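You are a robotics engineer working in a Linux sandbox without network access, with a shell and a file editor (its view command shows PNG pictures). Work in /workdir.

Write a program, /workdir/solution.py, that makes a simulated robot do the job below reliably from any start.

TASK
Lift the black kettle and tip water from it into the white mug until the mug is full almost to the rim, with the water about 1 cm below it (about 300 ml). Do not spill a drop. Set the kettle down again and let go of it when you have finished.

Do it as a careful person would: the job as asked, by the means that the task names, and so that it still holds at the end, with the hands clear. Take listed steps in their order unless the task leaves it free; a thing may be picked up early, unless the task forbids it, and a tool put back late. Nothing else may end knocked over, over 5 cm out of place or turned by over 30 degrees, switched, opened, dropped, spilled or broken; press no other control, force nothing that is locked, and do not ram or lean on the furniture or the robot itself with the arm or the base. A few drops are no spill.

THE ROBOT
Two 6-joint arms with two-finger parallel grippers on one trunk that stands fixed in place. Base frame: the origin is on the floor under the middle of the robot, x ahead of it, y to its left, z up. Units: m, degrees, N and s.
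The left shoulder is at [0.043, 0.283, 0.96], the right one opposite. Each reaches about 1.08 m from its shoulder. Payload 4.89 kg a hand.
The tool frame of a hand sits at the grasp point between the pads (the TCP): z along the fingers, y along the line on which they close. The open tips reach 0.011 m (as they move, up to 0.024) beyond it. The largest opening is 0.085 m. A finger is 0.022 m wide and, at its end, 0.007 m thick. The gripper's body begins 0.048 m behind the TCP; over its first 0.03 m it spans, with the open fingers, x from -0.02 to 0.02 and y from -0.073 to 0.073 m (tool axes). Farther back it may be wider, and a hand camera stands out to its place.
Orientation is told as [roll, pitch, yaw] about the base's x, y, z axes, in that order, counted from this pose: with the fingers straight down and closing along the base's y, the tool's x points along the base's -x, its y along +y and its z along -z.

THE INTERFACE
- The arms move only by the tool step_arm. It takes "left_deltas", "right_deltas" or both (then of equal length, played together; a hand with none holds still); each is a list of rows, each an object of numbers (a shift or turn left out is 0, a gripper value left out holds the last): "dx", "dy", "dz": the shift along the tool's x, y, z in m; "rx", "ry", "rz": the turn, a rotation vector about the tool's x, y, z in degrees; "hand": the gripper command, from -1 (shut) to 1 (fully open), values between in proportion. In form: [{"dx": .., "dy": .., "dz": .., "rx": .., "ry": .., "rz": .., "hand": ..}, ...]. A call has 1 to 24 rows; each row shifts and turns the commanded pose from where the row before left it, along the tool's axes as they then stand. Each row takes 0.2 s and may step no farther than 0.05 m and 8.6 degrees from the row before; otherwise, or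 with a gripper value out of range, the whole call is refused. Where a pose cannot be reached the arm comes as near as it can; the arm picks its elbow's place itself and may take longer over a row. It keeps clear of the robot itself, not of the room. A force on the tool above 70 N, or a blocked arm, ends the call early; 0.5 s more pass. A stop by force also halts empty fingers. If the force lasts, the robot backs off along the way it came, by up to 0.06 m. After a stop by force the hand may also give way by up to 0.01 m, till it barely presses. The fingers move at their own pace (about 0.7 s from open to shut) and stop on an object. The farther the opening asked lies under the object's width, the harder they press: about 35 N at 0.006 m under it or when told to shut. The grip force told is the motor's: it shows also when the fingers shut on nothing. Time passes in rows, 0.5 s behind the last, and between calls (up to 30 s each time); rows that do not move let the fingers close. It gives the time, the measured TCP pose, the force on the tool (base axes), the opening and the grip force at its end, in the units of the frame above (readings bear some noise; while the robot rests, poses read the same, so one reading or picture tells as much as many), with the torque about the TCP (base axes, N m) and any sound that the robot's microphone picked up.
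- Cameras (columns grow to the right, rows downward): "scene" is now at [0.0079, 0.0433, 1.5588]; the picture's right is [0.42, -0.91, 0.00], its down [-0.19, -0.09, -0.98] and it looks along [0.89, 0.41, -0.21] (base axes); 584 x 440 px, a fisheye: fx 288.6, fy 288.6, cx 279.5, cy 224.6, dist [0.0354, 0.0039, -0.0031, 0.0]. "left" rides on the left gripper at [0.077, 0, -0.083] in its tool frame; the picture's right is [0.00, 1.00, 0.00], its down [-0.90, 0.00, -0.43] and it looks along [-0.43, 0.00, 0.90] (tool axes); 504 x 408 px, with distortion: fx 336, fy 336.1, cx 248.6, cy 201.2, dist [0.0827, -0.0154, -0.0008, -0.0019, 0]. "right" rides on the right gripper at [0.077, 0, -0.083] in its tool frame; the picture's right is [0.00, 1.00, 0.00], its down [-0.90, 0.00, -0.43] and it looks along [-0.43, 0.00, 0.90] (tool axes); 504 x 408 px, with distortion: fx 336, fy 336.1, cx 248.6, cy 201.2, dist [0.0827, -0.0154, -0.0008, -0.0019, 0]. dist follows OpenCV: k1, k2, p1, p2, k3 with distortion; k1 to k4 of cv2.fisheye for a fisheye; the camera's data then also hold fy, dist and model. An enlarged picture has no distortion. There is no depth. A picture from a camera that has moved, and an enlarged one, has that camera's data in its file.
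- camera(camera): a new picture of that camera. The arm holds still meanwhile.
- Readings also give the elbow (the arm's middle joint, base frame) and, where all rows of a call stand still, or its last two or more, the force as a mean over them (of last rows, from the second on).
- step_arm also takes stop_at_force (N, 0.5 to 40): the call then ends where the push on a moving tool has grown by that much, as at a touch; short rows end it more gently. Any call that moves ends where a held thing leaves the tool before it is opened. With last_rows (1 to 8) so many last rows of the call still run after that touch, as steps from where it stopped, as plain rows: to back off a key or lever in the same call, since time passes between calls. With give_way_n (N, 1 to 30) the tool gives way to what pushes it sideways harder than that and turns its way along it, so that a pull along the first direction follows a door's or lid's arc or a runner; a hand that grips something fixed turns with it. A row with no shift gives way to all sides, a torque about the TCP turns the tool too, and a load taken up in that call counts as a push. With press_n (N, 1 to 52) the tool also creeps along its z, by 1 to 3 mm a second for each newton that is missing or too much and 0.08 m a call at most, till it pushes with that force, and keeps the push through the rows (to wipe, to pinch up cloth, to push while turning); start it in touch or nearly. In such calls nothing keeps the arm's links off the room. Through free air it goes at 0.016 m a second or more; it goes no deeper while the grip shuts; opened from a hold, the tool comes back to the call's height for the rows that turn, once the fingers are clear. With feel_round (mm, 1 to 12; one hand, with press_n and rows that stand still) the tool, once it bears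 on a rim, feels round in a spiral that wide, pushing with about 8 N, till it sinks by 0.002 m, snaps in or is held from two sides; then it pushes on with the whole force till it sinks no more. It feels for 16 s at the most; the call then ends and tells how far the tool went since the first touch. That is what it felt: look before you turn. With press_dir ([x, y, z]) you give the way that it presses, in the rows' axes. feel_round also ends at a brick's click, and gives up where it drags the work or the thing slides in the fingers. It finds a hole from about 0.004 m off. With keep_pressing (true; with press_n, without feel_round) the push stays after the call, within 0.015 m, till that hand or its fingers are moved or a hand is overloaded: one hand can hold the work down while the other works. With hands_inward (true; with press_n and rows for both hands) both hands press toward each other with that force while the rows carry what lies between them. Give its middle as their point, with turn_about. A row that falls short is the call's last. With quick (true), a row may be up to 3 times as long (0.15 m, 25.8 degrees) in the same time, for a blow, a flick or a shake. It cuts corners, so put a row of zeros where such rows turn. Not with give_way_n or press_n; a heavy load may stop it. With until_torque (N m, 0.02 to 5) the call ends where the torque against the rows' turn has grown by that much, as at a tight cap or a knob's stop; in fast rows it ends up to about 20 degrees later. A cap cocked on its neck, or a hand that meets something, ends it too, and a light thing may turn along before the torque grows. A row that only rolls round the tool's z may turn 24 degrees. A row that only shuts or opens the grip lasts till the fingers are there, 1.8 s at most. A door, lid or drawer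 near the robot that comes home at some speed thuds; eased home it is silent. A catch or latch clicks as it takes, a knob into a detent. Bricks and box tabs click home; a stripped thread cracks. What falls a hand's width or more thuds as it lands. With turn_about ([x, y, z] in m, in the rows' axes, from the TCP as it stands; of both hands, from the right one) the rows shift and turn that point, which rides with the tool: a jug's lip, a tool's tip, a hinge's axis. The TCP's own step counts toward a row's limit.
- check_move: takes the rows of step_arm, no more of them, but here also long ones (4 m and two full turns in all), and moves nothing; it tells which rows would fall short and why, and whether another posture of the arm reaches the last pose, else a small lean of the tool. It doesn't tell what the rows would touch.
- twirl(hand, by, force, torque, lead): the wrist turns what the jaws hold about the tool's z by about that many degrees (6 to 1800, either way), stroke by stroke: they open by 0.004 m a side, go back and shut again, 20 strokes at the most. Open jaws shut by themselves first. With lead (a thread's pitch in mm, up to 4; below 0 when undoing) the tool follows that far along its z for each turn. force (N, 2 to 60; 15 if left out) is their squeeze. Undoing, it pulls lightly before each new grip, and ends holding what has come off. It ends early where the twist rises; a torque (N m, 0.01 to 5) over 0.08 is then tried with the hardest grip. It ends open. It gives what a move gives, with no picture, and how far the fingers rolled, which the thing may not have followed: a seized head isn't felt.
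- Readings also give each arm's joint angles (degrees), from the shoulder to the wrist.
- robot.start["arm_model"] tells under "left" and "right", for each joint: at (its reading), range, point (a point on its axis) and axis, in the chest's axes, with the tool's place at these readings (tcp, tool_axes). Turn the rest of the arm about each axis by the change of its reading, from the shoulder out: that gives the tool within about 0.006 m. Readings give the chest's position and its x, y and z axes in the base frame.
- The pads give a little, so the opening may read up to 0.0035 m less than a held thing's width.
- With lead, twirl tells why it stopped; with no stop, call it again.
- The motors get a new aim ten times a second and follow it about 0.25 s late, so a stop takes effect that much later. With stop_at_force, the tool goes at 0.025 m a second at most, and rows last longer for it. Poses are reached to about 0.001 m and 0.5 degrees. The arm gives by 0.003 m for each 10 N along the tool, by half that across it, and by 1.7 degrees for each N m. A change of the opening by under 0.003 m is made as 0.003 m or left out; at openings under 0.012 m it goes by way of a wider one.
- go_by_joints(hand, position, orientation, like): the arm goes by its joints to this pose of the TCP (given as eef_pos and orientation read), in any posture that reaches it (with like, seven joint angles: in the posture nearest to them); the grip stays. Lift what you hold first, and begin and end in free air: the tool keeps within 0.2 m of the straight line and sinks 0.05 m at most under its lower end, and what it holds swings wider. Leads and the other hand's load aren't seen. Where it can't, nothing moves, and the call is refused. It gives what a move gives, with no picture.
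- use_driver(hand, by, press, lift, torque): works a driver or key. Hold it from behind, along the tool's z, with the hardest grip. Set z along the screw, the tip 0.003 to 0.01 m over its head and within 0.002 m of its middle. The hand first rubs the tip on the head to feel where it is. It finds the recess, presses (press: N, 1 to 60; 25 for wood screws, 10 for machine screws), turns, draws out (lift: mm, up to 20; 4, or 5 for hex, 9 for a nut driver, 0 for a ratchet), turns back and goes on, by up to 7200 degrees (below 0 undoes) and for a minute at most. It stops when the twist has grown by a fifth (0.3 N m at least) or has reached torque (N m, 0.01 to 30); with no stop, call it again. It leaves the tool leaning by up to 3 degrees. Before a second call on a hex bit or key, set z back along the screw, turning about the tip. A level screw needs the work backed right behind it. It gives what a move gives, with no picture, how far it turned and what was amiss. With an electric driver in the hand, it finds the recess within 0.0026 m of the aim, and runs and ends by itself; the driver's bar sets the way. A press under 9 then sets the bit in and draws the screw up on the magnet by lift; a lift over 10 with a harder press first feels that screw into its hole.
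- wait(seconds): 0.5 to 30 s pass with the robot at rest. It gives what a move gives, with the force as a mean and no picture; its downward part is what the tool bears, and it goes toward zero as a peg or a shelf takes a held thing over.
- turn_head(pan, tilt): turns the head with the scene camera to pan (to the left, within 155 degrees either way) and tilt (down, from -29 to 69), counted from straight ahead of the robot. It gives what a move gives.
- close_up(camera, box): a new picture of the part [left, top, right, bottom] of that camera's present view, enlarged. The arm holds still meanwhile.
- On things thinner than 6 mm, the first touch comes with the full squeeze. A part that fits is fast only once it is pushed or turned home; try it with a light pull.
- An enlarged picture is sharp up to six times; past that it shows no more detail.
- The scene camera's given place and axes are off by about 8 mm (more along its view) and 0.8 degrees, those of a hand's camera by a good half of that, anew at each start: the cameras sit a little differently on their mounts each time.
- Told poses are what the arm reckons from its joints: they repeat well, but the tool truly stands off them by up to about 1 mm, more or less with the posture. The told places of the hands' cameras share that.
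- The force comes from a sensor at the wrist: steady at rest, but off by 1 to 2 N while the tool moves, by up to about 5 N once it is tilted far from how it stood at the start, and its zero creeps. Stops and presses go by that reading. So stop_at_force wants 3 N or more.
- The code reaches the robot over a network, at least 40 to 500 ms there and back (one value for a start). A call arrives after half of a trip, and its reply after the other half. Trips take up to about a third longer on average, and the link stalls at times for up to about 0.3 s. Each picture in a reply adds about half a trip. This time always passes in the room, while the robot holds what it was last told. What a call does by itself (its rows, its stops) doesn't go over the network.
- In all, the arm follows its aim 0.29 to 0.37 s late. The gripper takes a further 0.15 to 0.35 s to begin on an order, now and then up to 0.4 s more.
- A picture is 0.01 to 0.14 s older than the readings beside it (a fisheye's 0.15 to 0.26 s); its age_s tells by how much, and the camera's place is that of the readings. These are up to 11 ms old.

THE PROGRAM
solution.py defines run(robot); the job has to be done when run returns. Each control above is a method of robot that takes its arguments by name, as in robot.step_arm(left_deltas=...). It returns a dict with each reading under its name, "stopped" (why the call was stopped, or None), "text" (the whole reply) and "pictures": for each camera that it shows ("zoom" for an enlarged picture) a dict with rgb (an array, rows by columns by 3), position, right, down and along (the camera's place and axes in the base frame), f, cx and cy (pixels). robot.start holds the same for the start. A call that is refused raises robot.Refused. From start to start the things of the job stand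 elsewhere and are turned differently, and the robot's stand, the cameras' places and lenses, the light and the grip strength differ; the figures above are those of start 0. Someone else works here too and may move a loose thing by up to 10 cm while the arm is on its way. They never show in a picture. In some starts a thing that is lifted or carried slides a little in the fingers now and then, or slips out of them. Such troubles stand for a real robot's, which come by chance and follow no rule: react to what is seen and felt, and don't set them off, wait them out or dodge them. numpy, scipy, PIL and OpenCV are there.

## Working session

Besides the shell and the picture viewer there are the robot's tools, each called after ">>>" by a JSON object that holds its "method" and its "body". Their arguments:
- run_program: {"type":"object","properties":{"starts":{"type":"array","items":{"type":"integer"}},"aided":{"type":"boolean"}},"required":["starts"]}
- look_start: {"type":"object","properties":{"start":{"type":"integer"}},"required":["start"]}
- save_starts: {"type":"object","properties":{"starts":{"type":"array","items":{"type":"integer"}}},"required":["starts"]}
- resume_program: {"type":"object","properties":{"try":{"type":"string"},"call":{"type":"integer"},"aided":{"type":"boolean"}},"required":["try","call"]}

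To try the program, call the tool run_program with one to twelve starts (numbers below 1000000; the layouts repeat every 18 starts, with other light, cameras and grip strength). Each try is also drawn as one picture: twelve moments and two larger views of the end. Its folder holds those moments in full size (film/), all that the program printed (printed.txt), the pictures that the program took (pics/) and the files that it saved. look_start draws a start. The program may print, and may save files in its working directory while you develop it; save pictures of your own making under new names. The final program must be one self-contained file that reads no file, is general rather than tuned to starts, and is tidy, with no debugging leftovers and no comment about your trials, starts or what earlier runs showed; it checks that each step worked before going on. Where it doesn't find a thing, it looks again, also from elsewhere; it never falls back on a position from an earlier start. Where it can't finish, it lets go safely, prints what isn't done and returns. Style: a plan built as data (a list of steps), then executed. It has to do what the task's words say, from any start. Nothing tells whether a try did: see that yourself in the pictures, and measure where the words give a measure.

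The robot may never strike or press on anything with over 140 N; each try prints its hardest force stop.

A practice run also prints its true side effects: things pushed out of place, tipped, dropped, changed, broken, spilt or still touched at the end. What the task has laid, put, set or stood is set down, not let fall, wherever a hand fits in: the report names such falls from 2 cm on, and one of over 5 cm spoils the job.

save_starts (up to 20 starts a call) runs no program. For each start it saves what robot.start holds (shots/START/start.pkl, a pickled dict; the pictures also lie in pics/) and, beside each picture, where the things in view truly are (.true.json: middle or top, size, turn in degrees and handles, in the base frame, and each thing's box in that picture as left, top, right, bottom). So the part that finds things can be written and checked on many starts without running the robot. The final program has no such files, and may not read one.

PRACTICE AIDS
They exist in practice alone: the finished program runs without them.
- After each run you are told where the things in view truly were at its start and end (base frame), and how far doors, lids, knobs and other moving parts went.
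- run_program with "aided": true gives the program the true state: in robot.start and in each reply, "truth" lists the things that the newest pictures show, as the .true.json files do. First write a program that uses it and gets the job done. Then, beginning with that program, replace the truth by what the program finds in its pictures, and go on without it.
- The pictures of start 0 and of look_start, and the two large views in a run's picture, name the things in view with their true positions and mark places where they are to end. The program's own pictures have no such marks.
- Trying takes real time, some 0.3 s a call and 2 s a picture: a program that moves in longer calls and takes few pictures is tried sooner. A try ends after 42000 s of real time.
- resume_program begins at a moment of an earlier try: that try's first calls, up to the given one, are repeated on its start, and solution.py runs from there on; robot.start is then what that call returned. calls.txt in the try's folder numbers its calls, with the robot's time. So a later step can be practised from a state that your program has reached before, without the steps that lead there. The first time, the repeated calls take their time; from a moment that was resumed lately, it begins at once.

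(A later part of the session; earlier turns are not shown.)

```bash
cd /workdir/dev; cat ../runs/019_start120/log.txt | cut -c1-220 | tail -150
```

```text
STEP survey 0.0
   support [0.82, 0.52, 0.56, 0.71, 0.71, 0.72, 0.41, 0.57, 0.56, 0.53, 0.36, 0.33, 0.52]
   mug [0.7054 0.0591] kettle foot [1.0286 0.1113 0.896 ] y89.9 t0.0 r0.0 lip [1.0287 0.1893 1.092 ] mount [0. 0. 0. 0. 0. 0.]
STEP measure 5.7
   inspect 0.05 (130, 48, 0.39) (array([0.704 , 0.0569]), 0.0)
   inspect 0.05 (180, 45, 0.38) (array([0.702 , 0.0566]), -0.0)
   inspect 0.1 (165, 30, 0.45) (array([1.0291, 0.1078]), 89.8)
   inspect 0.1 (135, 32, 0.42) (array([1.0295, 0.1077]), 89.9)
   support [0.88, 0.96, 0.86, 0.86, 0.82, 0.89, 0.82, 0.86]
   mug [0.7036 0.0549] kettle foot [1.0288 0.1069 0.896 ] y89.7 t0.0 r0.0 lip [1.0291 0.1849 1.092 ] mount [-0.0027 -0.0009  0.001   0.0231  0.1291  0.4181]
FAULT kettle
STEP take 18.6
   inspect 0.1 (165, 30, 0.45) (array([1.0294, 0.1066]), 89.7)
   TROUBLE the kettle is not where it was
   support [0.81, 0.88]
STEP survey 29.1
   load -0.20
   support [0.81, 0.52, 0.59, 0.71, 0.71, 0.72, 0.4, 0.6, 0.57, 0.45, 0.38, 0.35, 0.47]
   mug [0.705  0.0591] kettle foot [1.0282 0.1113 0.896 ] y90.0 t0.0 r0.0 lip [1.0283 0.1893 1.092 ] mount [-0.0027 -0.0009  0.001   0.0231  0.1291  0.4181]
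STEP measure 47.2
   inspect 0.05 (130, 48, 0.39) (array([0.7021, 0.0557]), 0.0)
   inspect 0.05 (180, 45, 0.38) (array([0.7017, 0.0548]), 0.0)
   inspect 0.1 (165, 30, 0.45) (array([1.0292, 0.1066]), 89.7)
   inspect 0.1 (135, 32, 0.42) (array([1.029 , 0.1069]), 89.7)
   support [0.88, 0.93, 0.86, 0.86, 0.82, 0.89, 0.81, 0.85]
   mug [0.7034 0.055 ] kettle foot [1.0291 0.1072 0.896 ] y89.9 t0.0 r0.0 lip [1.0293 0.1852 1.092 ] mount [-0.0035 -0.0008  0.0011  0.0501  0.2824  0.3197]
STEP take 59.8
   inspect 0.1 (165, 30, 0.45) (array([1.0289, 0.1071]), 89.9)
   inspect 0.1 (165, 30, 0.45) (array([1.029, 0.107]), 89.9)
   support [0.84, 0.9, 0.84, 0.9]
STEP lift 79.8
   load 14.46
   watch foot [1.0171 0.0848 0.9274] y98.6 t6.1 r3.1 lip [1.0129 0.1837 1.1136] | true foot [1.0179 0.0861 0.9276] y99.0 t5.9 r3.4 lip [1.0141 0.1845 1.1141] w 0.0313 21.7 dip 28.1 [ 13.7 101.7]
   watch foot [0.9963 0.1014 1.012 ] y95.5 t1.9 r2.5 lip [0.9967 0.1863 1.2051] | true foot [0.9983 0.1023 1.0123] y95.6 t1.8 r2.5 lip [0.9986 0.1868 1.2056] w 0.0324 21.6 dip 25.2 [ 18.1 105.4]
   support [0.93, 0.86]
   guess 70.56
FAULT slipped
STEP survey 92.4
   follow right stopped in row 19 (right hand): the force on the tool changed by as much as was asked; the commanded pose now  goal [ 1.033  -0.0113  1.0363] at [ 1.0321 -0.0113  1.0473] [ 19.1  73.5  19.5 156.9 105.9  1
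   felt True F [  3.1  -1.  -11.8] 0.4 joints [ 19.1  73.5  19.5 156.9 105.9  17.6]
   load -0.29
   support [0.83, 0.57, 0.61, 0.56, 0.76, 0.75, 0.4, 0.63, 0.58, 0.57, 0.39, 0.37, 0.49]
   mug [0.7051 0.0591] kettle foot [1.0233 0.1109 0.896 ] y96.0 t0.0 r0.0 lip [1.0152 0.1885 1.092 ] mount [-0.0035 -0.0008  0.0011  0.0501  0.2824  0.3197]
STEP measure 122.5
   inspect 0.05 (130, 48, 0.39) (array([0.7022, 0.056 ]), 0.0)
   inspect 0.05 (180, 45, 0.38) (array([0.7014, 0.055 ]), 0.0)
   inspect 0.1 (165, 30, 0.45) (array([1.0283, 0.108 ]), 95.2)
   inspect 0.1 (135, 32, 0.42) (array([1.0311, 0.1086]), 94.9)
   support [0.87, 0.93, 0.88, 0.86, 0.67, 0.7, 0.67, 0.6]
   mug [0.7031 0.0551] kettle foot [1.0299 0.108  0.896 ] y95.2 t0.0 r0.0 lip [1.0229 0.1857 1.092 ] mount [-0.0033 -0.0024  0.003  -0.1108  0.2525  0.7514]
STEP take 135.2
   inspect 0.1 (165, 30, 0.45) (array([1.0301, 0.1082]), 94.9)
   inspect 0.1 (165, 30, 0.45) (array([1.0303, 0.1083]), 95.0)
   support [0.67, 0.69, 0.69, 0.68]
STEP lift 155.5
   load 13.66
   watch foot [1.0196 0.0812 0.9226] y101.5 t7.7 r4.8 lip [1.0151 0.186  1.1056] | true foot [1.0187 0.0824 0.9238] y101.9 t7.7 r5.4 lip [1.0154 0.1874 1.1067] w 0.032 21.3 dip 26.4 [14.5 92.3]
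   watch foot [0.9996 0.1009 1.0115] y99.0 t2.1 r5.1 lip [1.0037 0.1875 1.2038] | true foot [1.0001 0.1018 1.0128] y99.4 t2.4 r5.4 lip [1.0042 0.1896 1.2045] w 0.0331 21.2 dip 25.0 [15.5 92.5]
   support [0.92, 0.87]
   guess 70.56
STEP choose 168.0
   others [[0.8, -0.217], [1.108, -0.588], [1.038, -0.525], [0.765, -0.35], [1.199, -0.679], [0.723, -0.28], [0.744, -0.161]] true [('mug', [0.688, 0.048]), ('mug', [0.81, -0.199])]
   inspect 0.05 (130, 48, 0.39) (array([0.7031, 0.0553]), 0.0)
   support [0.78, 0.93]
   yaw 150 180 mug [0.7031 0.0553]
FAULT mug
STEP bring 172.5
   watch foot [0.814  0.0236 1.0766] y146.1 t43.9 r0.9 lip [0.6561 0.1331 1.1638] | true foot [0.8148 0.0251 1.0782] y146.5 t44.1 r1.3 lip [0.6569 0.1351 1.1646] w 0.0244 21.4 dip 15.3 [73.1 58.7]
   TROUBLE the mug is not where it was
   support [0.9, 0.06]
STEP choose 187.7
   watch foot [1.003  0.0977 1.0111] y93.6 t5.2 r7.1 lip [1.0211 0.1945 1.1976] | true foot [1.0034 0.0986 1.0121] y93.8 t5.7 r7.3 lip [1.0218 0.1969 1.1978] w 0.032 21.3 dip 25.2 [19.  92.1]
   others [[0.793, -0.217], [1.199, -0.686], [1.122, -0.602], [1.045, -0.532], [0.765, -0.35]] true [('mug', [0.688, 0.048]), ('mug', [0.81, -0.199])]
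   inspect 0.05 (130, 48, 0.39) (array([0.702 , 0.0556]), 0.0)
   support [0.86, 0.84, 0.92]
   yaw 110 140 mug [0.702  0.0556]
STEP bring 211.9
   watch foot [ 0.7546 -0.1115  1.0758] y106.2 t42.0 r2.3 lip [0.7093 0.0722 1.1692] | true foot [ 0.7556 -0.1103  1.0772] y106.7 t42.4 r2.7 lip [0.7098 0.0739 1.1693] w 0.0239 21.8 dip 19.7 [91.5 93.1]
   watch mug [0.7046 0.0558 0.8823] [('mug', [0.688, 0.048]), ('mug', [0.81, -0.199]), ('mug', [0.77, -0.33])]
   support [0.84, 0.85]
STEP aim 227.6
   watch foot [ 0.771  -0.1378  0.9779] y109.8 t52.0 r0.6 lip [0.7042 0.0533 1.0371] | true foot [ 0.7715 -0.1365  0.9779] y110.6 t51.8 r1.3 lip [0.7047 0.0544 1.0379] w 0.0228 21.4 dip 17.1 [100.8  91.5]
   watch foot [ 0.7693 -0.1371  0.9782] y109.9 t51.6 r0.8 lip [0.7029 0.0537 1.0387] | true foot [ 0.7715 -0.1364  0.978 ] y110.5 t51.8 r1.3 lip [0.7047 0.0545 1.0379] w 0.0228 21.7 dip 17.1 [100.8  91.5]
   watch mug [0.7037 0.0552 0.8805] [('mug', [0.688, 0.048]), ('mug', [0.81, -0.199]), ('mug', [0.77, -0.33]), ('mug', [0.81, -0.459])]
   support [0.85, 0.72, 0.91]
   mug [0.7037 0.0552 0.8805] depth None
FAULT mug in pour
STEP pour 236.8
STEP choose 236.8
   watch foot [1.0114 0.0909 1.0069] y83.8 t9.0 r10.1 lip [1.0573 0.1939 1.1852] | true foot [1.0116 0.0915 1.0083] y84.1 t9.6 r10.3 lip [1.0578 0.1962 1.1855] w 0.0315 21.8 dip 25.3 [18.8 92.6]
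   others [[0.793, -0.217], [1.052, -0.539], [1.192, -0.672], [0.765, -0.35], [1.199, -0.427], [1.108, -0.595], [0.73, -0.28], [1.136, -0.378]] true [('mug', [0.688, 0.048]), ('mug', [0.81, -0.199])]
   inspect 0.05 (130, 48, 0.39) (array([0.703 , 0.0553]), 0.0)
   support [0.86, 0.91, 0.93]
   yaw 110 140 mug [0.703  0.0553]
STEP bring 262.2
   watch foot [ 0.7496 -0.1161  1.0769] y103.8 t42.3 r4.5 lip [0.7193 0.0712 1.169 ] | true foot [ 0.7503 -0.1142  1.0784] y104.5 t42.5 r5.0 lip [0.7197 0.0735 1.1697] w 0.0239 21.8 dip 25.5 [89.4 80. ]
   watch mug [0.7047 0.0557 0.8822] [('mug', [0.688, 0.048]), ('mug', [0.81, -0.199]), ('mug', [0.77, -0.33])]
   support [0.85, 0.87]
STEP aim 278.3
   watch foot [ 0.7706 -0.1429  0.9792] y109.9 t52.9 r1.9 lip [0.7075 0.0504 1.0352] | true foot [ 0.7711 -0.1409  0.9801] y110.7 t52.8 r2.2 lip [0.7062 0.0518 1.0363] w 0.0228 21.5 dip 24.2 [99.2 75.5]
   watch foot [ 0.7692 -0.1421  0.9799] y109.9 t52.6 r1.6 lip [0.7053 0.0507 1.0368] | true foot [ 0.7716 -0.1404  0.9799] y110.2 t52.7 r1.8 lip [0.7073 0.0523 1.0365] w 0.0228 21.8 dip 24.0 [99.3 75.6]
   watch mug [0.7037 0.0551 0.8803] [('mug', [0.688, 0.048]), ('mug', [0.81, -0.199]), ('mug', [0.77, -0.33]), ('mug', [0.81, -0.459])]
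   support [0.8, 0.69, 0.91]
   mug [0.7037 0.0551 0.8803] depth None
STEP pour 287.4
STEP take back 287.4
   TROUBLE the kettle was not seen in the hand
   support [0.09, 0.28, 0.13, 0.2, 0.08, 0.25, 0.19, 0.12]
STEP take back 313.5
   TROUBLE the kettle was not seen in the hand
   support [0.08, 0.27, 0.16, 0.2, 0.07, 0.23, 0.18, 0.12]
STEP take back 327.6
   TROUBLE the kettle was not seen in the hand
   support [0.07, 0.16, 0.12, 0.2, 0.08, 0.29, 0.16, 0.11]
STEP set down 341.4
   inspect 0.01 (165, 39, 0.5) (array([1.029 , 0.1074]), 0.0)
   follow right it fell short goal [ 1.0408 -0.0087  1.1103] at [ 1.0377 -0.0118  1.1357] [ 15.9  70.4  14.9 152.9  92.1  10.8]
   TROUBLE the kettle did not arrive: it fell short
   support [0.83, 0.82]
STEP set down 349.7
   TROUBLE the kettle was not seen in the hand
   support [0.06, 0.13, 0.16, 0.24, 0.1, 0.14, 0.06, 0.11]
STEP set down 359.7
   TROUBLE the kettle was not seen in the hand
   support [0.06, 0.16, 0.14, 0.24, 0.09, 0.12, 0.07, 0.13]
STEP let go 368.4
   follow right stopped in row 3 (right hand): the force on the tool changed by as much as was asked; the commanded pose now l goal [ 1.0472 -0.0087  1.0803] at [ 1.0417 -0.0097  1.1073] [ 15.9  72.1  13.1 149.2  91.7  1
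   follow right stopped in row 5 (right hand): the force on the tool changed by as much as was asked; the commanded pose now l goal [ 1.0417 -0.0097  1.0673] at [ 1.0403 -0.0103  1.1071] [ 15.9  71.1  15.2 150.5  91.8  1
   felt True F [ 3.3 -2.1 -4.6] -0.48 joints [ 15.9  71.1  15.2 150.5  91.8  10.8]
   load -0.39
   support []
STEP withdraw 385.9
   support []
END 390.1
```

```bash
cd /workdir/dev; cat part0.py part5.py part6.py part7.py
```

```text
"""Fills the white mug from the black kettle and sets the kettle back on its base.

The right hand holds the kettle by its handle; the left hand only carries its camera. Things are
located by fitting their silhouettes to pictures, and the pour is steered by the waterline that
the left camera sees on the mug's inner wall. Lengths are in m, angles in degrees.
"""

import copy
import itertools
from collections import Counter, namedtuple

import cv2
import numpy as np
from scipy.spatial.transform import Rotation

BENCH = 0.88                # height of the bench top
LOW_CLUTTER = BENCH + 0.035  # the kettle stays above this, clear of its base and of flat things
ABOVE_MUGS = BENCH + 0.125   # and above this while it is carried
WANTED_DEPTH = 0.010        # of the water under the rim
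DEPTH_TOLERANCE = 0.0035
MOST_TILT = 97.0
LIP_OVER_RIM = 0.010
LIP_SHORT_OF_MIDDLE = 0.012
LEAST_DIP = 25.0            # of the fingers; any flatter, and the forearm sinks onto the mugs
HANDLE_OPENING = 0.1        # gripper command at which a finger fits between handle and body
ROW_TIME, CALL_TAIL, ARM_LAG = 0.2, 0.5, 0.33
EDGE_NOISE = 0.0012
FOUND = 0.5                 # share of a silhouette that has to lie on edges of the picture
TRIES = 3


class Trouble(Exception):
    """A step did not work."""


class Slipped(Trouble):
    """The kettle is no longer in the hand."""


# ---------------------------------------------------------------- the robot

PARKED = {"left": pose([0.36, 0.42, 1.30], FINGERS_DOWN), "right": pose([0.33, -0.40, 1.27], FINGERS_DOWN)}
HAND_BALLS = np.array([[0, 0.04, -0.04, 0.033], [0, -0.04, -0.04, 0.033], [0, 0.04, 0, 0.018],
                       [0, -0.04, 0, 0.018], [0.09, 0, -0.095, 0.026]])


def view(target, azimuth, elevation, reach):
    """The tool pose at which the hand's camera looks at the target from that direction, fingers above it."""
    axes = yaw_pitch(azimuth + 180, elevation)
    return pose(target - reach * axes[:, 0], axes[:, [1, 2, 0]]) @ np.linalg.inv(HAND_CAMERA)


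class Arm:
    """One arm's kinematics and moves."""

    def __init__(self, robot, readings, side):
        self.robot, self.readings, self.side = robot, readings, side
        model = robot.start["arm_model"][side]
        chest = pose(readings["chest position"], np.transpose(readings["chest axes"]))
        self.used = [i for i, axis in enumerate(model["axis"]) if np.linalg.norm(axis) > 0.5]
        self.rest = np.array(model["at"], float)[self.used]
        self.low, self.high = (np.array(model["range"], float)[self.used] + [3, -3]).T
        self.points = place(chest, np.array(model["point"])[self.used])
        self.axes = [chest[:3, :3] @ unit(model["axis"][i]) for i in self.used]
        self.tool = chest @ pose(model["tcp"], Rotation.from_matrix(np.transpose(model["tool_axes"])).as_matrix())
        self.aim = self.pose()

    def read(self, name):
        return np.array(self.readings[f"{self.side}_{name}"], float)

    def pose(self):
        axes = Rotation.from_euler("xyz", self.read("orientation"), degrees=True).as_matrix()
        return pose(self.read("eef_pos"), axes @ FINGERS_DOWN)

    def joints(self):
        return self.read("joint angles")[self.used]

    def forward(self, joints):
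        """The tool's pose, and a point on each joint's axis with its direction."""
        frame, points, axes = np.eye(4), [], []
        for point, axis, change in zip(self.points, self.axes, joints - self.rest):
            points.append(place(frame, point))
            axes.append(frame[:3, :3] @ axis)
            frame = nudged(frame, np.r_[0, 0, 0, axis * change], point)
        return frame @ self.tool, np.array(points), np.array(axes)

    def inverse(self, goal, joints=None):
        joints = self.joints() if joints is None else joints
        for _ in range(40):
            tool, points, axes = self.forward(joints)
            miss = np.r_[goal[:3, 3] - tool[:3, 3], 0.3 * cv2.Rodrigues(goal[:3, :3] @ tool[:3, :3].T)[0].ravel()]
            if np.linalg.norm(miss) < 3e-4:
                return joints
            slope = np.vstack([np.cross(axes, tool[:3, 3] - points).T, 0.3 * axes.T])
            step = np.degrees(np.linalg.solve(slope.T @ slope + 1e-5 * np.eye(6), slope.T @ miss))
            joints = np.clip(joints + step * min(1, 20 / np.abs(step).max()), self.low, self.high)
        return None

    def balls(self, joints):
        """Forearm, wrist and hand as balls."""
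        tool, points, _ = self.forward(joints)
        elbow, fore, inner, outer = *points[2:5], place(tool, [0, 0, -0.242])
        links = [np.linspace(elbow, fore, 8),
                 np.linspace(fore + 0.03 * unit(fore - inner), inner, 4),
                 np.linspace(inner + 0.03 * unit(inner - outer), outer, 4),
                 place(tool, np.linspace([0, 0, -0.272], [0, 0, -0.085], 6))]
        centres = np.vstack(links)
        return np.vstack([np.column_stack([centres, np.full(len(centres), 0.045)]),
                          np.column_stack([place(tool, HAND_BALLS[:, :3]), HAND_BALLS[:, 3]])])

    def sweep(self, path, least_bend=15):
        """The balls that the arm passes through, or None if it cannot follow with its elbow bent."""
        joints, balls = None, []
        for goal in path:
            joints = self.inverse(goal, joints)
            if joints is None or joints[2] < least_bend or not 12 < joints[4] < 165:
                return None
            balls.append(self.balls(joints))
        return np.vstack(balls)

    def shortfall(self):
        """How far the tool stands from its aim, in units of what is usual."""
        return max(distance(self.aim, self.pose()) / 0.002, angle(self.aim, self.pose()))

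    def follow(self, path, hand=None, **options):
        """Plays the path, a row for each pose. Returns why it was stopped, if it was."""
        for first in range(0, len(path), 24):
            rows = []
            for goal in path[first:first + 24]:
                step = np.linalg.inv(self.aim) @ goal
                values = map(float, np.r_[step[:3, 3], turn_vector(step[:3, :3])])
                rows.append(dict(zip(("dx", "dy", "dz", "rx", "ry", "rz"), values)))
                if hand is not None:
                    rows[-1]["hand"] = hand
                self.aim = goal
            self.readings.update(self.robot.step_arm(**{f"{self.side}_deltas": rows}, **options))
            stopped = self.readings["stopped"]
            if not stopped and self.shortfall() > 3:
                self.readings.update(self.robot.wait(seconds=0.5))
            short = self.shortfall()
            if stopped or short > 1:
                self.aim = self.pose()
            if stopped or short > 3:
                return stopped or "it fell short"
        return None

    def move(self, goal, step=0.04, turn_step=7.0, **options):
        stopped = self.follow(line(self.aim, goal, step, turn_step), **options)
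        if stopped:
            raise Trouble(f"the {self.side} arm did not arrive: {stopped}")


class Rig:
    """The robot: its latest readings, its arms and its cameras."""

    def __init__(self, robot):
        self.robot, self.readings = robot, dict(robot.start)
        self.left, self.right = (Arm(robot, self.readings, side) for side in ("left", "right"))
        self.mount = np.zeros(6)

    def wait(self, seconds):
        self.readings.update(self.robot.wait(seconds=seconds))

    def upward_force(self):
        self.wait(1.5)
        return float(self.right.read("mean force")[2])

    def close_up(self, camera, slopes):
        """Enlarges the part of a view between two corners, given as slopes from its axis."""
        lens = self.robot.start["pictures"][camera]
        size = np.array(lens["rgb"].shape[1::-1])
        low, high = np.array([lens["cx"], lens["cy"]]) + lens["f"] * np.array(slopes)
        corners = np.r_[np.clip(low, 4, size - 64), np.clip(high, 64, size - 4)]
        return self.robot.close_up(camera=camera, box=[int(c) for c in corners])["pictures"]["zoom"]

    def overview(self, pan, tilt):
        self.readings.update(self.robot.turn_head(pan=pan, tilt=tilt))
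        return Picture(self.close_up("scene", [(-0.48, -0.36), (0.48, 0.36)]))

    def picture(self, target=None, radius=None):
        """The left camera's picture of a ball, or of all it sees, without the hands."""
        middle, half = np.zeros(2), 1.0
        if target is not None:
            seen = place(np.linalg.inv(nudged(self.left.pose() @ HAND_CAMERA, self.mount)), target)
            middle, half = seen[:2] / max(seen[2], 0.1), radius / max(seen[2], 0.1)
        return Picture(self.close_up("left", [middle - half, middle + half]), self.mount).without(
            (OPEN_FINGERS, self.left.pose()), (HOLDING_HAND, self.right.pose()))


# ---------------------------------------------------------------- the job

HEAD_VIEWS = [(-3, 36), (15, 32), (-20, 40), (0, 48), (30, 36)]
# Views for the left camera, the best first: azimuth, elevation, distance.
MUG_VIEWS = [(130, 48, 0.39), (180, 45, 0.38), (155, 50, 0.40), (110, 52, 0.40), (195, 45, 0.42), (165, 35, 0.50)]
KETTLE_VIEWS = [(165, 30, 0.45), (135, 32, 0.42), (150, 38, 0.48), (180, 35, 0.52)]
BASE_VIEWS = [(azimuth, elevation + 9, reach + 0.05) for azimuth, elevation, reach in KETTLE_VIEWS]
NEIGHBOUR_VIEWS = [(150, 42, 0.52), (170, 42, 0.50), (130, 42, 0.55), (170, 30, 0.55)]
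# Ways to grip the handle, the steadiest first, the others for more reach: swing, dip, depth.
GRIPS = [(0, 30, 0.005), (1, 29, 0.003), (2, 28, 0.002), (3, 27, 0.001), (6, 27, 0.001), (15, 27, 0.001)]
CARRY_LIFT = ABOVE_MUGS + 0.01 - BENCH - SEAT_HEIGHT
LOOSE_IN_HAND = np.array([0.006, 0.005, 0.006, 3.0, 5.0, 3.0])


def kettle_balls(kettle):
    return np.column_stack([place(kettle, np.outer([0.04, 0.10, 0.17], UP)), np.full(3, 0.085)])


class Job:
    """What is known of the scene, and the steps that work on it."""

    def __init__(self, robot):
        self.rig = Rig(robot)
        self.left, self.right = self.rig.left, self.rig.right
        self.kettle = self.mug = self.base = None    # poses on the bench
        self.other_mugs = []
        self.at_handle = False                       # the fingers are round the handle or near it
        self.held = self.held_upright = None         # the kettle's pose in the tool frame
        self.idle_force = None                       # what the empty hand reads in its grip pose
        self.pour_yaw = self.pour_azimuth = None     # where the spout points, where the camera stands
        self.dry_steps = self.dry_force = None       # the mug's wall and the hand's load before the pour
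        self.flow = self.depth = None

    # ---- looking

    def in_hand(self):
        return self.right.pose() @ self.held

    def right_side(self):
        """The right arm and what it holds, as balls."""
        balls = self.right.balls(self.right.joints())
        return balls if self.held is None else np.vstack([balls, kettle_balls(self.in_hand())])

    def move_camera(self, goal):
        """Takes the left hand to the goal, clear of the right arm. Tells whether it got there."""
        if distance(self.left.aim, goal) < 0.004 and angle(self.left.aim, goal) < 1:
            return True
        others = self.right_side()
        least = min(0.02, gap(self.left.balls(self.left.joints()), others) - 0.002)
        for via in ([], [shifted(self.left.aim, [-0.05, 0.12, 0.05])], [PARKED["left"]]):
            stops = [self.left.aim, *via, goal]
            path = [p for a, b in zip(stops, stops[1:]) for p in line(a, b, 0.04, 7)]
            swept = self.left.sweep(path)
            if swept is not None and gap(swept, others) > least:
                return self.left.follow(path) is None
        return False

    def park_camera(self):
        if not self.move_camera(PARKED["left"]):
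            self.left.move(PARKED["left"])

    def around(self, kind):
        """What else is known to stand where it could hide a thing of that kind, or blend with it."""
        things = [] if self.held is None else [(KETTLE_PARTS, self.in_hand())]
        return things + ([] if kind is A_MUG or self.mug is None else [([CUP], self.mug)])

    def inspect(self, kind, expected, direction):
        """Looks for the thing from one direction: its pose and a close picture of it, or None."""
        if not self.move_camera(view(expected[:3, 3] + kind.middle * UP, *direction)):
            return None
        found = recognise(self.rig.picture().without(*self.around(kind)), kind, [yaw_of(expected)])
        if found is None and kind.yaw_spread:
            found = recognise(self.rig.picture().without(*self.around(kind)), kind, range(0, 360, 30))
        if found is None:
            return None
        picture = self.rig.picture(found[:3, 3] + kind.middle * UP, kind.radius).without(*self.around(kind))
        found, support = track([picture], kind.thing, found, [0.006, 0.006, 0.005, 0.4, 0.4, kind.yaw_spread / 3])
        return (standing(kind, found[:3, 3], yaw_of(found)), picture) if support > FOUND else None

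    def locate(self, name, kind, expected, directions, count=1):
        """Looks from one direction after another until the thing was seen so many times."""
        sights = []
        for direction in directions:
            sight = self.inspect(kind, sights[-1][0] if sights else expected, direction)
            sights += [sight] if sight else []
            if len(sights) == count:
                return sights
        raise Trouble(f"the {name} was not found")

    def locate_other_mugs(self):
        """Looks over the stretch of bench beside the mug that the kettle hangs over while it pours."""
        target = self.mug[:3, 3] + [0.06, -0.15, 0.05]
        if not any(self.move_camera(view(target, *direction)) for direction in NEIGHBOUR_VIEWS):
            raise Trouble("the bench beside the mug could not be looked at")
        found = search_bench(self.rig.picture().without(*self.around(A_MUG)), "coloured", CUP, 0.11)
        self.other_mugs = [other for other in found if distance(other, self.mug) > 2 * MUG_RADIUS]

    def watch_kettle(self, views, earlier=()):
        """Measures how the kettle sits in the hand, from the first of the views that shows it."""
        for goal in views:
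            if self.move_camera(goal):
                picture = self.rig.picture(place(self.in_hand(), KETTLE_MIDDLE), 0.17).without(
                    ([CUP], self.mug), ([PLATE], self.base))
                for looseness in (LOOSE_IN_HAND, 2.5 * LOOSE_IN_HAND):
                    found, support = track([picture, *earlier], KETTLE, self.in_hand(), looseness, HANDLE_GRIP)
                    if support > FOUND:
                        self.held = np.linalg.inv(self.right.pose()) @ found
                        return picture
        self.check_grip()
        raise Trouble("the kettle was not seen in the hand")

    def watch_mug(self):
        """The mug's pose as the camera sees it from where it is, provided that the mug is still there."""
< truncated lines 303-381 >
...range(110, 201, 15), key=lambda a: abs(a - self.pour_yaw - 60))
        return [view(target, azimuth, 28, 0.48) for azimuth in azimuths]

    # ---- the steps

    def survey(self):
        self.let_go()
        self.withdraw()
        self.kettle = self.mug = None
        for pan, tilt in HEAD_VIEWS:
            picture = self.rig.overview(pan, tilt)
            if self.mug is None:
                self.mug = recognise(picture, A_MUG)
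            if self.kettle is None:
                self.kettle = recognise(picture.without(*self.around(A_KETTLE)), A_KETTLE, range(0, 360, 30))
            if self.both_found():
                break

    def both_found(self):
        return self.kettle is not None and self.mug is not None

    def measure(self):
        """Looks at mug and kettle from two sides each, which also tells how the camera sits on its mount."""
        mugs = self.locate("mug", A_MUG, self.mug, MUG_VIEWS, count=2)
        self.mug = mugs[-1][0]
        kettles = self.locate("kettle", A_KETTLE, self.kettle, KETTLE_VIEWS, count=2)
        self.kettle = kettles[-1][0]

        def placed(x):
            return shifted(self.mug, [*x[6:8], 0]), nudged(self.kettle, np.r_[x[8:10], 0, 0, 0, x[10]])

        def sightings(x):
            return [(picture, kind.thing, np.linalg.inv(nudged(picture.told, x[:6])) @ frame)
                    for sights, kind, frame in zip((mugs, kettles), (A_MUG, A_KETTLE), placed(x))
                    for _, picture in sights]

        x, support = fit(sightings, np.r_[self.rig.mount, np.zeros(5)], [0.005] * 3 + [0.5] * 3 + [0.02] * 4 + [5],
                         (0.02, 0.015, 0.012, 0.008, 0.005, 0.003, 0.002, 0.002))
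        if min(support) < 0.35:
            raise Trouble("the views of mug and kettle do not agree")
        self.rig.mount, (self.mug, self.kettle) = x[:6], placed(x)

    def grip_pose(self):
        """From the side and a little above, with one finger through the handle under its top arm."""
        for swing, dip, depth in GRIPS:
            axes = yaw_pitch(swing - 90, dip)[:, [2, 1, 0]] * [-1, 1, 1]
            grip = self.kettle @ pose(HANDLE_GRIP + depth * axes[:, 2], axes)
            if self.right.sweep([grip @ pose([0, 0, -0.2]), shifted(grip, 0.02 * UP)]) is not None:
                return grip
        raise Trouble("the kettle's handle is out of reach")

    def handle_in_reach(self):
        return self.grip_pose() is not None

    def take_handle(self):
        """Closes in on the handle by stages, looking at each whether the kettle is still there."""
        self.move_camera(view(self.kettle[:3, 3] + A_KETTLE.middle * UP, *KETTLE_VIEWS[0]))
        self.right.move(shifted(self.grip_pose() @ pose([0, 0, -0.24]), 0.03 * UP), hand=HANDLE_OPENING)
        self.idle_force = self.rig.upward_force()
        for stand_off in (0.15, 0.06):
            self.right.move(self.grip_pose() @ pose([0, 0, -stand_off]), 0.02)
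            self.at_handle = True
            before, self.kettle = self.kettle, self.locate("kettle", A_KETTLE, self.kettle, KETTLE_VIEWS)[0][0]
            if distance(before, self.kettle) > 0.015:
                raise Trouble("the kettle is not where it was")
        grip = self.grip_pose()
        self.right.move(grip @ pose([0, 0, -0.04]), 0.01)
        self.right.move(grip, 0.005, stop_at_force=15)
        self.right.follow([grip], hand=-1)
        if self.gripping():
            self.held = self.held_upright = np.linalg.inv(self.right.pose()) @ self.kettle
            self.base = standing(A_BASE, self.kettle[:3, 3])

    def lift(self):
        for height in (0.02, 0.04):
            self.carry(self.over_base(height), 0.004)
        weight = self.load()
        if weight < 5:
            raise Slipped("the hand does not bear the kettle")
        self.flow = self.flow or Flow(weight)
        self.watch_kettle(self.base_views())
        self.raise_off_base()

    def raise_off_base(self):
        for height in (0.07, CARRY_LIFT):
            self.carry(self.over_base(height), 0.01, 2)
        self.watch_kettle(self.base_views())
        self.held_upright = self.held

    def hangs_free(self):
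        return self.gripping() and self.in_hand()[2, 3] > ABOVE_MUGS - 0.02 and tilt_of(self.in_hand()) < 15

    def choose_side(self):
        """Finds the mug anew, and the side from which the lip gets lowest with room for the camera."""
        if not self.hangs_free():
            self.take_back()
        self.locate_other_mugs()
        self.mug = self.locate("mug", A_MUG, self.mug, MUG_VIEWS)[0][0]
        cameras = {azimuth: self.left.sweep([self.pour_view(azimuth)]) for azimuth in range(100, 201, 10)}
        options = []
        for yaw in range(60, 181, 10):
            low = [self.over_mug(tilt, yaw=yaw) for tilt in (self.flow.ready_tilt, self.flow.guess, 80, 95)]
            if self.right.sweep([self.tool_for(k) for k in self.way_in(yaw) + low], least_bend=20) is None:
                continue
            taken = np.vstack([self.right.sweep([self.tool_for(k) for k in low]), *map(kettle_balls, low)])
            drop = place(low[1], LIP)[2] - BENCH - MUG_HEIGHT
            for azimuth, camera in cameras.items():
                if camera is not None and abs(azimuth - yaw) <= 50 and gap(camera, taken) > 0.025:
                    cost = 1000 * (drop + max(0, 0.06 - gap(camera, taken)))
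                    options.append((cost + 0.05 * (abs(yaw - 130) + abs(azimuth - yaw - 30)), yaw, azimuth))
        self.pour_yaw, self.pour_azimuth = min(options)[1:] if options else (None, None)

    def side_chosen(self):
        return self.pour_yaw is not None

    def bring_over_mug(self):
        self.park_camera()
        for kettle in self.way_in():
            self.carry(kettle)
        self.watch_kettle(self.side_views())
        self.watch_mug()

    def lip_over_mug(self, within=0.03):
        lip = place(self.in_hand(), LIP) - self.mug[:3, 3]
        return np.linalg.norm(lip[:2]) < LIP_SHORT_OF_MIDDLE + within and lip[2] > MUG_HEIGHT

    def aim_spout(self):
        """Lowers the spout and sets it over the mug as both are seen from the side and from the front."""
        self.carry(self.over_mug(self.flow.ready_tilt), 0.006, 1.5)
        side = self.watch_kettle(self.side_views())
        self.watch_kettle([self.pour_view(self.pour_azimuth + more) for more in (0, -10, 10, -20)], [side])
        self.mug = self.watch_mug()
        self.carry(self.over_mug(self.flow.ready_tilt), 0.004, 1)

    def spout_aimed(self):
        return self.lip_over_mug(within=0.005)

    def tip(self, tilts):
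        """Turns the kettle about its lip from the first of these tilts through the others. Tells when it began."""
        stopped = self.right.follow([self.tool_for(self.over_mug(tilt)) for tilt in tilts[1:]])
        began = self.rig.readings["t"] - CALL_TAIL - ROW_TIME * (len(tilts) - 1)
        self.flow.record(began, tilts)
        self.check_grip()
        if stopped:
            raise Trouble(f"the kettle did not tip as told: {stopped}")
        return began

    def tilt(self):
        return tilt_of(self.right.aim @ self.held)

    def pour(self):
        """Pours, looks at the water at rest, and tops the mug up if it has to."""
        picture = self.pour_picture()
        if self.dry_steps is None:
            self.dry_steps, self.dry_force = wall_steps(picture, self.mug), self.rig.upward_force()
        for _ in range(TRIES):
            self.pour_once()
            self.rig.wait(1.0)
            self.depth = waterline(self.pour_picture(), self.mug, self.dry_steps)
            self.flow.sightings.clear()
            self.flow.see(self.rig.readings["t"], self.depth)
            if self.depth is None or self.full():
                break

    def pour_once(self):
        """Tips the kettle to just short of pouring, then tips on and looks by turns until the flow says stop."""
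        flow, readings = self.flow, self.rig.readings
        self.tip(ramp(self.tilt(), max(self.tilt(), flow.sill(readings["t"]) - 5), 1.5))
        pause, last = 0.5, False
        while not last:
            ended, picture = readings["t"], self.pour_picture()
            flow.see(ended + 0.35 * pause - picture.age, waterline(picture, self.mug, self.dry_steps))
            tilts, last = flow.next_tilts(ended + pause, self.tilt(), pause)
            if self.pouring_blind() or self.tilt() > MOST_TILT - 0.1:
                tilts, last = tipping_back(tilts[:1]), True
            pause = self.tip(tilts) - ended

    def pouring_blind(self):
        """Whether water has left the kettle that ought to show in the mug by now, and does not."""
        lighter = self.right.read("ft_force")[2] - self.dry_force
        return not self.flow.water_seen() and self.tilt() > self.flow.guess + 10 and lighter > 1.2

    def full(self):
        return self.depth is not None and self.depth < WANTED_DEPTH + DEPTH_TOLERANCE

    def take_back(self):
        """Tips the kettle back, raises it clear of the mugs and carries it upright over its base."""
        self.check_grip()
        if self.flow is not None and self.tilt() > self.flow.ready_tilt + 2:
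            self.tip(ramp(self.tilt(), self.flow.ready_tilt, 2.0))
            self.rig.wait(2.0)
        self.park_camera()
        if self.tilt() > 20 and self.side_chosen():
            for kettle in reversed(self.way_in()):
                self.carry(kettle, 0.008, 2)
        elif self.in_hand()[2, 3] < ABOVE_MUGS - 0.02:
            self.raise_off_base()
        self.held = self.held_upright    # upright, it sags in the hand again
        self.carry(self.over_base(CARRY_LIFT))
        self.watch_kettle(self.base_views())

    def set_down(self):
        """Finds the base anew and lowers the kettle onto it, by sight at first and then by feel."""
        self.check_grip()
        if self.hangs_free():
            self.base = self.locate("kettle's base", A_BASE, self.base, BASE_VIEWS)[0][0]
            self.carry(self.over_base(CARRY_LIFT), 0.008, 2)
        for height in (0.06, 0.02, 0.02, 0.02):
            goal = self.over_base(height)
            self.carry(goal, 0.008, 2)
            self.watch_kettle(self.base_views())
            if height < 0.03 and distance(goal, self.in_hand()) < 0.003:
                break
        self.carry(self.over_base(0.016), 0.004, 1)
        self.lower_by_feel()
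        self.watch_kettle(self.base_views())

    def lower_by_feel(self):
        """Lowers the kettle until something bears it. Tells whether that was felt."""
        stopped = None
        while not stopped and self.in_hand()[2, 3] > BENCH - 0.02:
            path = line(self.right.aim, shifted(self.right.aim, -0.04 * UP), 0.002, 1)
            stopped = self.right.follow(path, stop_at_force=6)
        return "force" in (stopped or "")

    def seated(self):
        kettle = self.in_hand()
        aside, lowest = np.linalg.norm(kettle[:2, 3] - self.base[:2, 3]), place(kettle, BODY)[:, 2].min()
        return aside < 0.007 and lowest < BENCH + SEAT_HEIGHT + 0.003 and tilt_of(kettle) < 8

    def let_go(self):
        """Opens the hand, once the kettle stands, as far as the handle's loop allows and draws it straight back."""
        if self.held is not None and self.gripping() and not self.seated():
            self.right.follow(line(self.right.aim, self.tool_for(self.over_base(0.03)), 0.004, 1), stop_at_force=8)
            if not self.lower_by_feel():
                raise Trouble("the kettle does not stand yet")
        self.held = None
        if self.at_handle:
            self.park_camera()
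            self.right.follow([self.right.aim], hand=HANDLE_OPENING)
            self.right.move(shifted(self.right.aim, -0.005 * UP), 0.003)
            if self.load() > 5:
                raise Trouble("the kettle hangs on a finger")
            self.right.move(self.right.aim @ pose([0, 0, -0.06]), 0.005, stop_at_force=15)
            self.at_handle = False
            self.right.move(shifted(self.right.aim @ pose([0, 0, -0.12]), 0.03 * UP), 0.03)

    def hand_empty(self):
        return not self.at_handle and self.right.read("gripper_width") > 0.04

    def withdraw(self):
        self.park_camera()
        if self.at_handle:
            raise Trouble("the hand is still at the handle")
        self.right.move(PARKED["right"])

    def hands_clear(self):
        return all(distance(arm.pose(), PARKED[arm.side]) < 0.02 for arm in (self.left, self.right))


# ---------------------------------------------------------------- the plan

# act does the step and worked checks it. After trouble the plan goes on at the step named by retry,
# and after trouble in every try at the one named by give_up.
Step = namedtuple("Step", "name text act worked retry give_up")

PLAN = [
    Step("survey", "find the kettle and the white mug", Job.survey, Job.both_found, "survey", "let go"),
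    Step("measure", "measure kettle and mug", Job.measure, Job.handle_in_reach, "survey", "let go"),
    Step("take", "take the kettle's handle", Job.take_handle, Job.gripping, "survey", "let go"),
    Step("lift", "lift the kettle", Job.lift, Job.hangs_free, "lift", "take back"),
    Step("choose", "choose a side to pour from", Job.choose_side, Job.side_chosen, "choose", "take back"),
    Step("bring", "bring the kettle over the mug", Job.bring_over_mug, Job.lip_over_mug, "choose", "take back"),
    Step("aim", "aim the spout", Job.aim_spout, Job.spout_aimed, "choose", "take back"),
    Step("pour", "fill the mug", Job.pour, Job.full, "choose", "take back"),
    Step("take back", "carry the kettle back", Job.take_back, Job.hangs_free, "take back", "set down"),
    Step("set down", "set the kettle on its base", Job.set_down, Job.seated, "set down", "let go"),
    Step("let go", "let go of the kettle", Job.let_go, Job.hand_empty, "let go", "withdraw"),
    Step("withdraw", "take the hands clear", Job.withdraw, Job.hands_clear, "withdraw", None),
]


def run(robot):
    job, names = Job(robot), [step.name for step in PLAN]
    done, failures, name = set(), Counter(), names[0]
    while name is not None:
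        index = names.index(name)
        step = PLAN[index]
        try:
            step.act(job)
            if not step.worked(job):
                raise Trouble("the check failed")
            done.add(name)
            name = names[index + 1] if index + 1 < len(PLAN) else None
        except (Trouble, robot.Refused) as trouble:
            print(f"Could not {step.text}: {trouble}")
            failures[name] += 1
            again = failures[name] < TRIES
            if isinstance(trouble, Slipped):
                name = "survey" if again and not job.full() else "let go"
            else:
                name = step.retry if again else step.give_up
    missing = [step.text for step in PLAN if step.name not in done]
    print("Not done: " + "; ".join(missing) if missing else
          f"Done: the water stands {1000 * job.depth:.0f} mm under the rim.")
```

```bash
cd /workdir/dev; sed -n 100,195p part6.py; cat faults.py; ls ../runs/019_start120 ../runs/019_start120/pics | head -120
```

```text
        for goal in views:
            if self.move_camera(goal):
                picture = self.rig.picture(place(self.in_hand(), KETTLE_MIDDLE), 0.17).without(
                    ([CUP], self.mug), ([PLATE], self.base))
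                for looseness in (LOOSE_IN_HAND, 2.5 * LOOSE_IN_HAND):
                    found, support = track([picture, *earlier], KETTLE, self.in_hand(), looseness, HANDLE_GRIP)
                    if support > FOUND:
                        self.held = np.linalg.inv(self.right.pose()) @ found
                        return picture
        self.check_grip()
        raise Trouble("the kettle was not seen in the hand")

    def watch_mug(self):
        """The mug's pose as the camera sees it from where it is, provided that the mug is still there."""
        picture = self.rig.picture(self.mug[:3, 3] + A_MUG.middle * UP, A_MUG.radius).without(*self.around(A_MUG))
        found, support = track([picture], MUG, self.mug, [0.005, 0.005, 0.002, 0.3, 0.3, 0])
        if support < FOUND or distance(found, self.mug) > 0.012:
            raise Trouble("the mug is not where it was")
        return found

    def pour_picture(self):
        """A picture into the mug, quickly checked for the mug being still under the spout."""
        picture = self.rig.picture(self.mug[:3, 3] + (MUG_HEIGHT + 0.035) * UP, 0.12).without(
            ([BODY, LID, SPOUT, FITTINGS[0]], self.in_hand()))
        shift, (support,) = fit(lambda xy: [(picture, MUG, picture.seen(shifted(self.mug, [*xy, 0])))],
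                                [0, 0], [0.004, 0.004], (0.006, 0.002))
        if support < 0.35 or np.linalg.norm(shift) > 0.005:
            raise Trouble("the mug is not where it was")
        return picture

    def base_views(self):
        return [view(self.base[:3, 3] + 0.13 * UP, *direction) for direction in KETTLE_VIEWS]

    # ---- holding the kettle

    def gripping(self):
        return 0.015 < self.right.read("gripper_width") < 0.04

    def check_grip(self):
        if self.held is None or not self.gripping():
            raise Slipped("the kettle is not in the hand")

    def load(self):
        return self.idle_force - self.rig.upward_force()

    def tool_for(self, kettle):
        return kettle @ np.linalg.inv(self.held)

    def carry(self, kettle, step=0.012, turn_step=3.0):
        path = [self.tool_for(k) for k in line(self.right.aim @ self.held, kettle, step, turn_step)]
        swept = self.right.sweep(path, least_bend=0)
        if swept is not None and gap(swept, self.left.balls(self.left.joints())) < 0.01:
            self.park_camera()
        stopped = self.right.follow(path)
        self.check_grip()
        if stopped:
            raise Trouble(f"the kettle did not arrive: {stopped}")

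    def over_base(self, height):
        """The kettle over its seat, drawn towards the robot only as far as the arm's reach demands.

        It swings freely about the line on which the fingers close, so some of that lean is left as it is.
        """
        for back in np.linspace(0, 0.003 + 0.4 * max(height - 0.02, 0), 7):
            kettle = shifted(standing(A_KETTLE, self.base[:2, 3] - [back, 0], yaw_of(self.kettle) + 3), height * UP)
            dip = np.degrees(np.arcsin(-self.tool_for(kettle)[2, 2]))
            kettle = nudged(kettle, np.r_[0, 0, 0, max(LEAST_DIP - dip, 0), 0, 0], 0.06 * UP)
            if self.right.sweep([self.tool_for(kettle)], least_bend=13) is not None:
                break
        return kettle

    def over_mug(self, tilt, floor=LOW_CLUTTER, yaw=None):
        """The kettle at that tilt with its lip over the mug, as low as is safe."""
        yaw = self.pour_yaw if yaw is None else yaw
        axes, rim = yaw_pitch(yaw, tilt), self.mug[:3, 3] + MUG_HEIGHT * UP
        lip = rim - LIP_SHORT_OF_MIDDLE * heading(yaw) + LIP_OVER_RIM * UP
        skin = (KETTLE_SKIN - LIP) @ axes.T + lip
        posts = [(rim, MUG_RADIUS + 0.006, rim[2] + 0.008), (rim, MUG_HANDLE_REACH + 0.003, rim[2])]
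        posts += [(other[:3, 3], MUG_HANDLE_REACH + 0.012, rim[2] + 0.015) for other in self.other_mugs]
        lowest = np.max([np.where(np.linalg.norm((skin - at)[:, :2], axis=1) < radius, max(top, floor), floor)
                         for at, radius, top in posts], axis=0)
        return pose(lip - axes @ LIP + max(0, np.max(lowest - skin[:, 2])) * UP, axes)

    def way_in(self, yaw=None):
        """The kettle's poses high over the mug, between being carried and being ready to pour."""
        return [self.over_mug(self.flow.ready_tilt - less, ABOVE_MUGS + 0.015, yaw) for less in (20, 0)]

    def pour_view(self, azimuth):
        return view(self.mug[:3, 3] + (MUG_HEIGHT + 0.02) * UP, azimuth, 44, 0.39)

    def side_views(self):
        target = self.mug[:3, 3] + (MUG_HEIGHT + 0.11) * UP - 0.05 * heading(self.pour_yaw)
        azimuths = sorted(range(110, 201, 15), key=lambda a: abs(a - self.pour_yaw - 60))
        return [view(target, azimuth, 28, 0.48) for azimuth in azimuths]

    # ---- the steps
_once=set()
def _faulty(step):
    def act(j):
        first=step.name not in _once; _once.add(step.name)
        if first and step.name=='take': j.kettle=shifted(j.kettle,[-0.03,-0.05,0]); log('FAULT kettle')
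        if first and step.name=='bring': j.mug=shifted(j.mug,[-0.04,0.06,0]); log('FAULT mug')
        if first and step.name=='pour': j.mug=shifted(j.mug,[0.015,0.01,0]); log('FAULT mug in pour')
        if first and step.name=='choose': log('FAULT slipped'); raise Slipped('injected')
        step.act(j)
    return step._replace(act=act)
PLAN=[_faulty(s) for s in PLAN]
../runs/019_start120:
calls.txt
data2.pkl
film
film.png
log.txt
pics
printed.txt
solution.py

../runs/019_start120/pics:
000_left.json
000_left.png
000_right.json
000_right.png
000_scene.json
000_scene.png
005_zoom.json
005_zoom.png
007_zoom.json
007_zoom.png
008_zoom.json
008_zoom.png
011_zoom.json
011_zoom.png
012_zoom.json
012_zoom.png
014_zoom.json
014_zoom.png
015_zoom.json
015_zoom.png
018_zoom.json
018_zoom.png
019_zoom.json
019_zoom.png
025_zoom.json
025_zoom.png
026_zoom.json
026_zoom.png
038_zoom.json
038_zoom.png
041_zoom.json
041_zoom.png
042_zoom.json
042_zoom.png
044_zoom.json
044_zoom.png
045_zoom.json
045_zoom.png
048_zoom.json
048_zoom.png
049_zoom.json
049_zoom.png
051_zoom.json
051_zoom.png
052_zoom.json
052_zoom.png
059_zoom.json
059_zoom.png
060_zoom.json
060_zoom.png
062_zoom.json
062_zoom.png
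063_zoom.json
063_zoom.png
074_zoom.json
074_zoom.png
078_zoom.json
078_zoom.png
093_zoom.json
093_zoom.png
095_zoom.json
095_zoom.png
096_zoom.json
096_zoom.png
099_zoom.json
099_zoom.png
100_zoom.json
100_zoom.png
102_zoom.json
102_zoom.png
103_zoom.json
103_zoom.png
105_zoom.json
105_zoom.png
106_zoom.json
106_zoom.png
113_zoom.json
113_zoom.png
114_zoom.json
114_zoom.png
116_zoom.json
116_zoom.png
117_zoom.json
117_zoom.png
126_zoom.json
126_zoom.png
130_zoom.json
130_zoom.png
132_zoom.json
132_zoom.png
135_zoom.json
135_zoom.png
136_zoom.json
136_zoom.png
142_zoom.json
142_zoom.png
143_zoom.json
143_zoom.png
152_zoom.json
152_zoom.png
154_zoom.json
154_zoom.png
156_zoom.json
156_zoom.png
157_zoom.json
157_zoom.png
165_zoom.json
165_zoom.png
166_zoom.json
```

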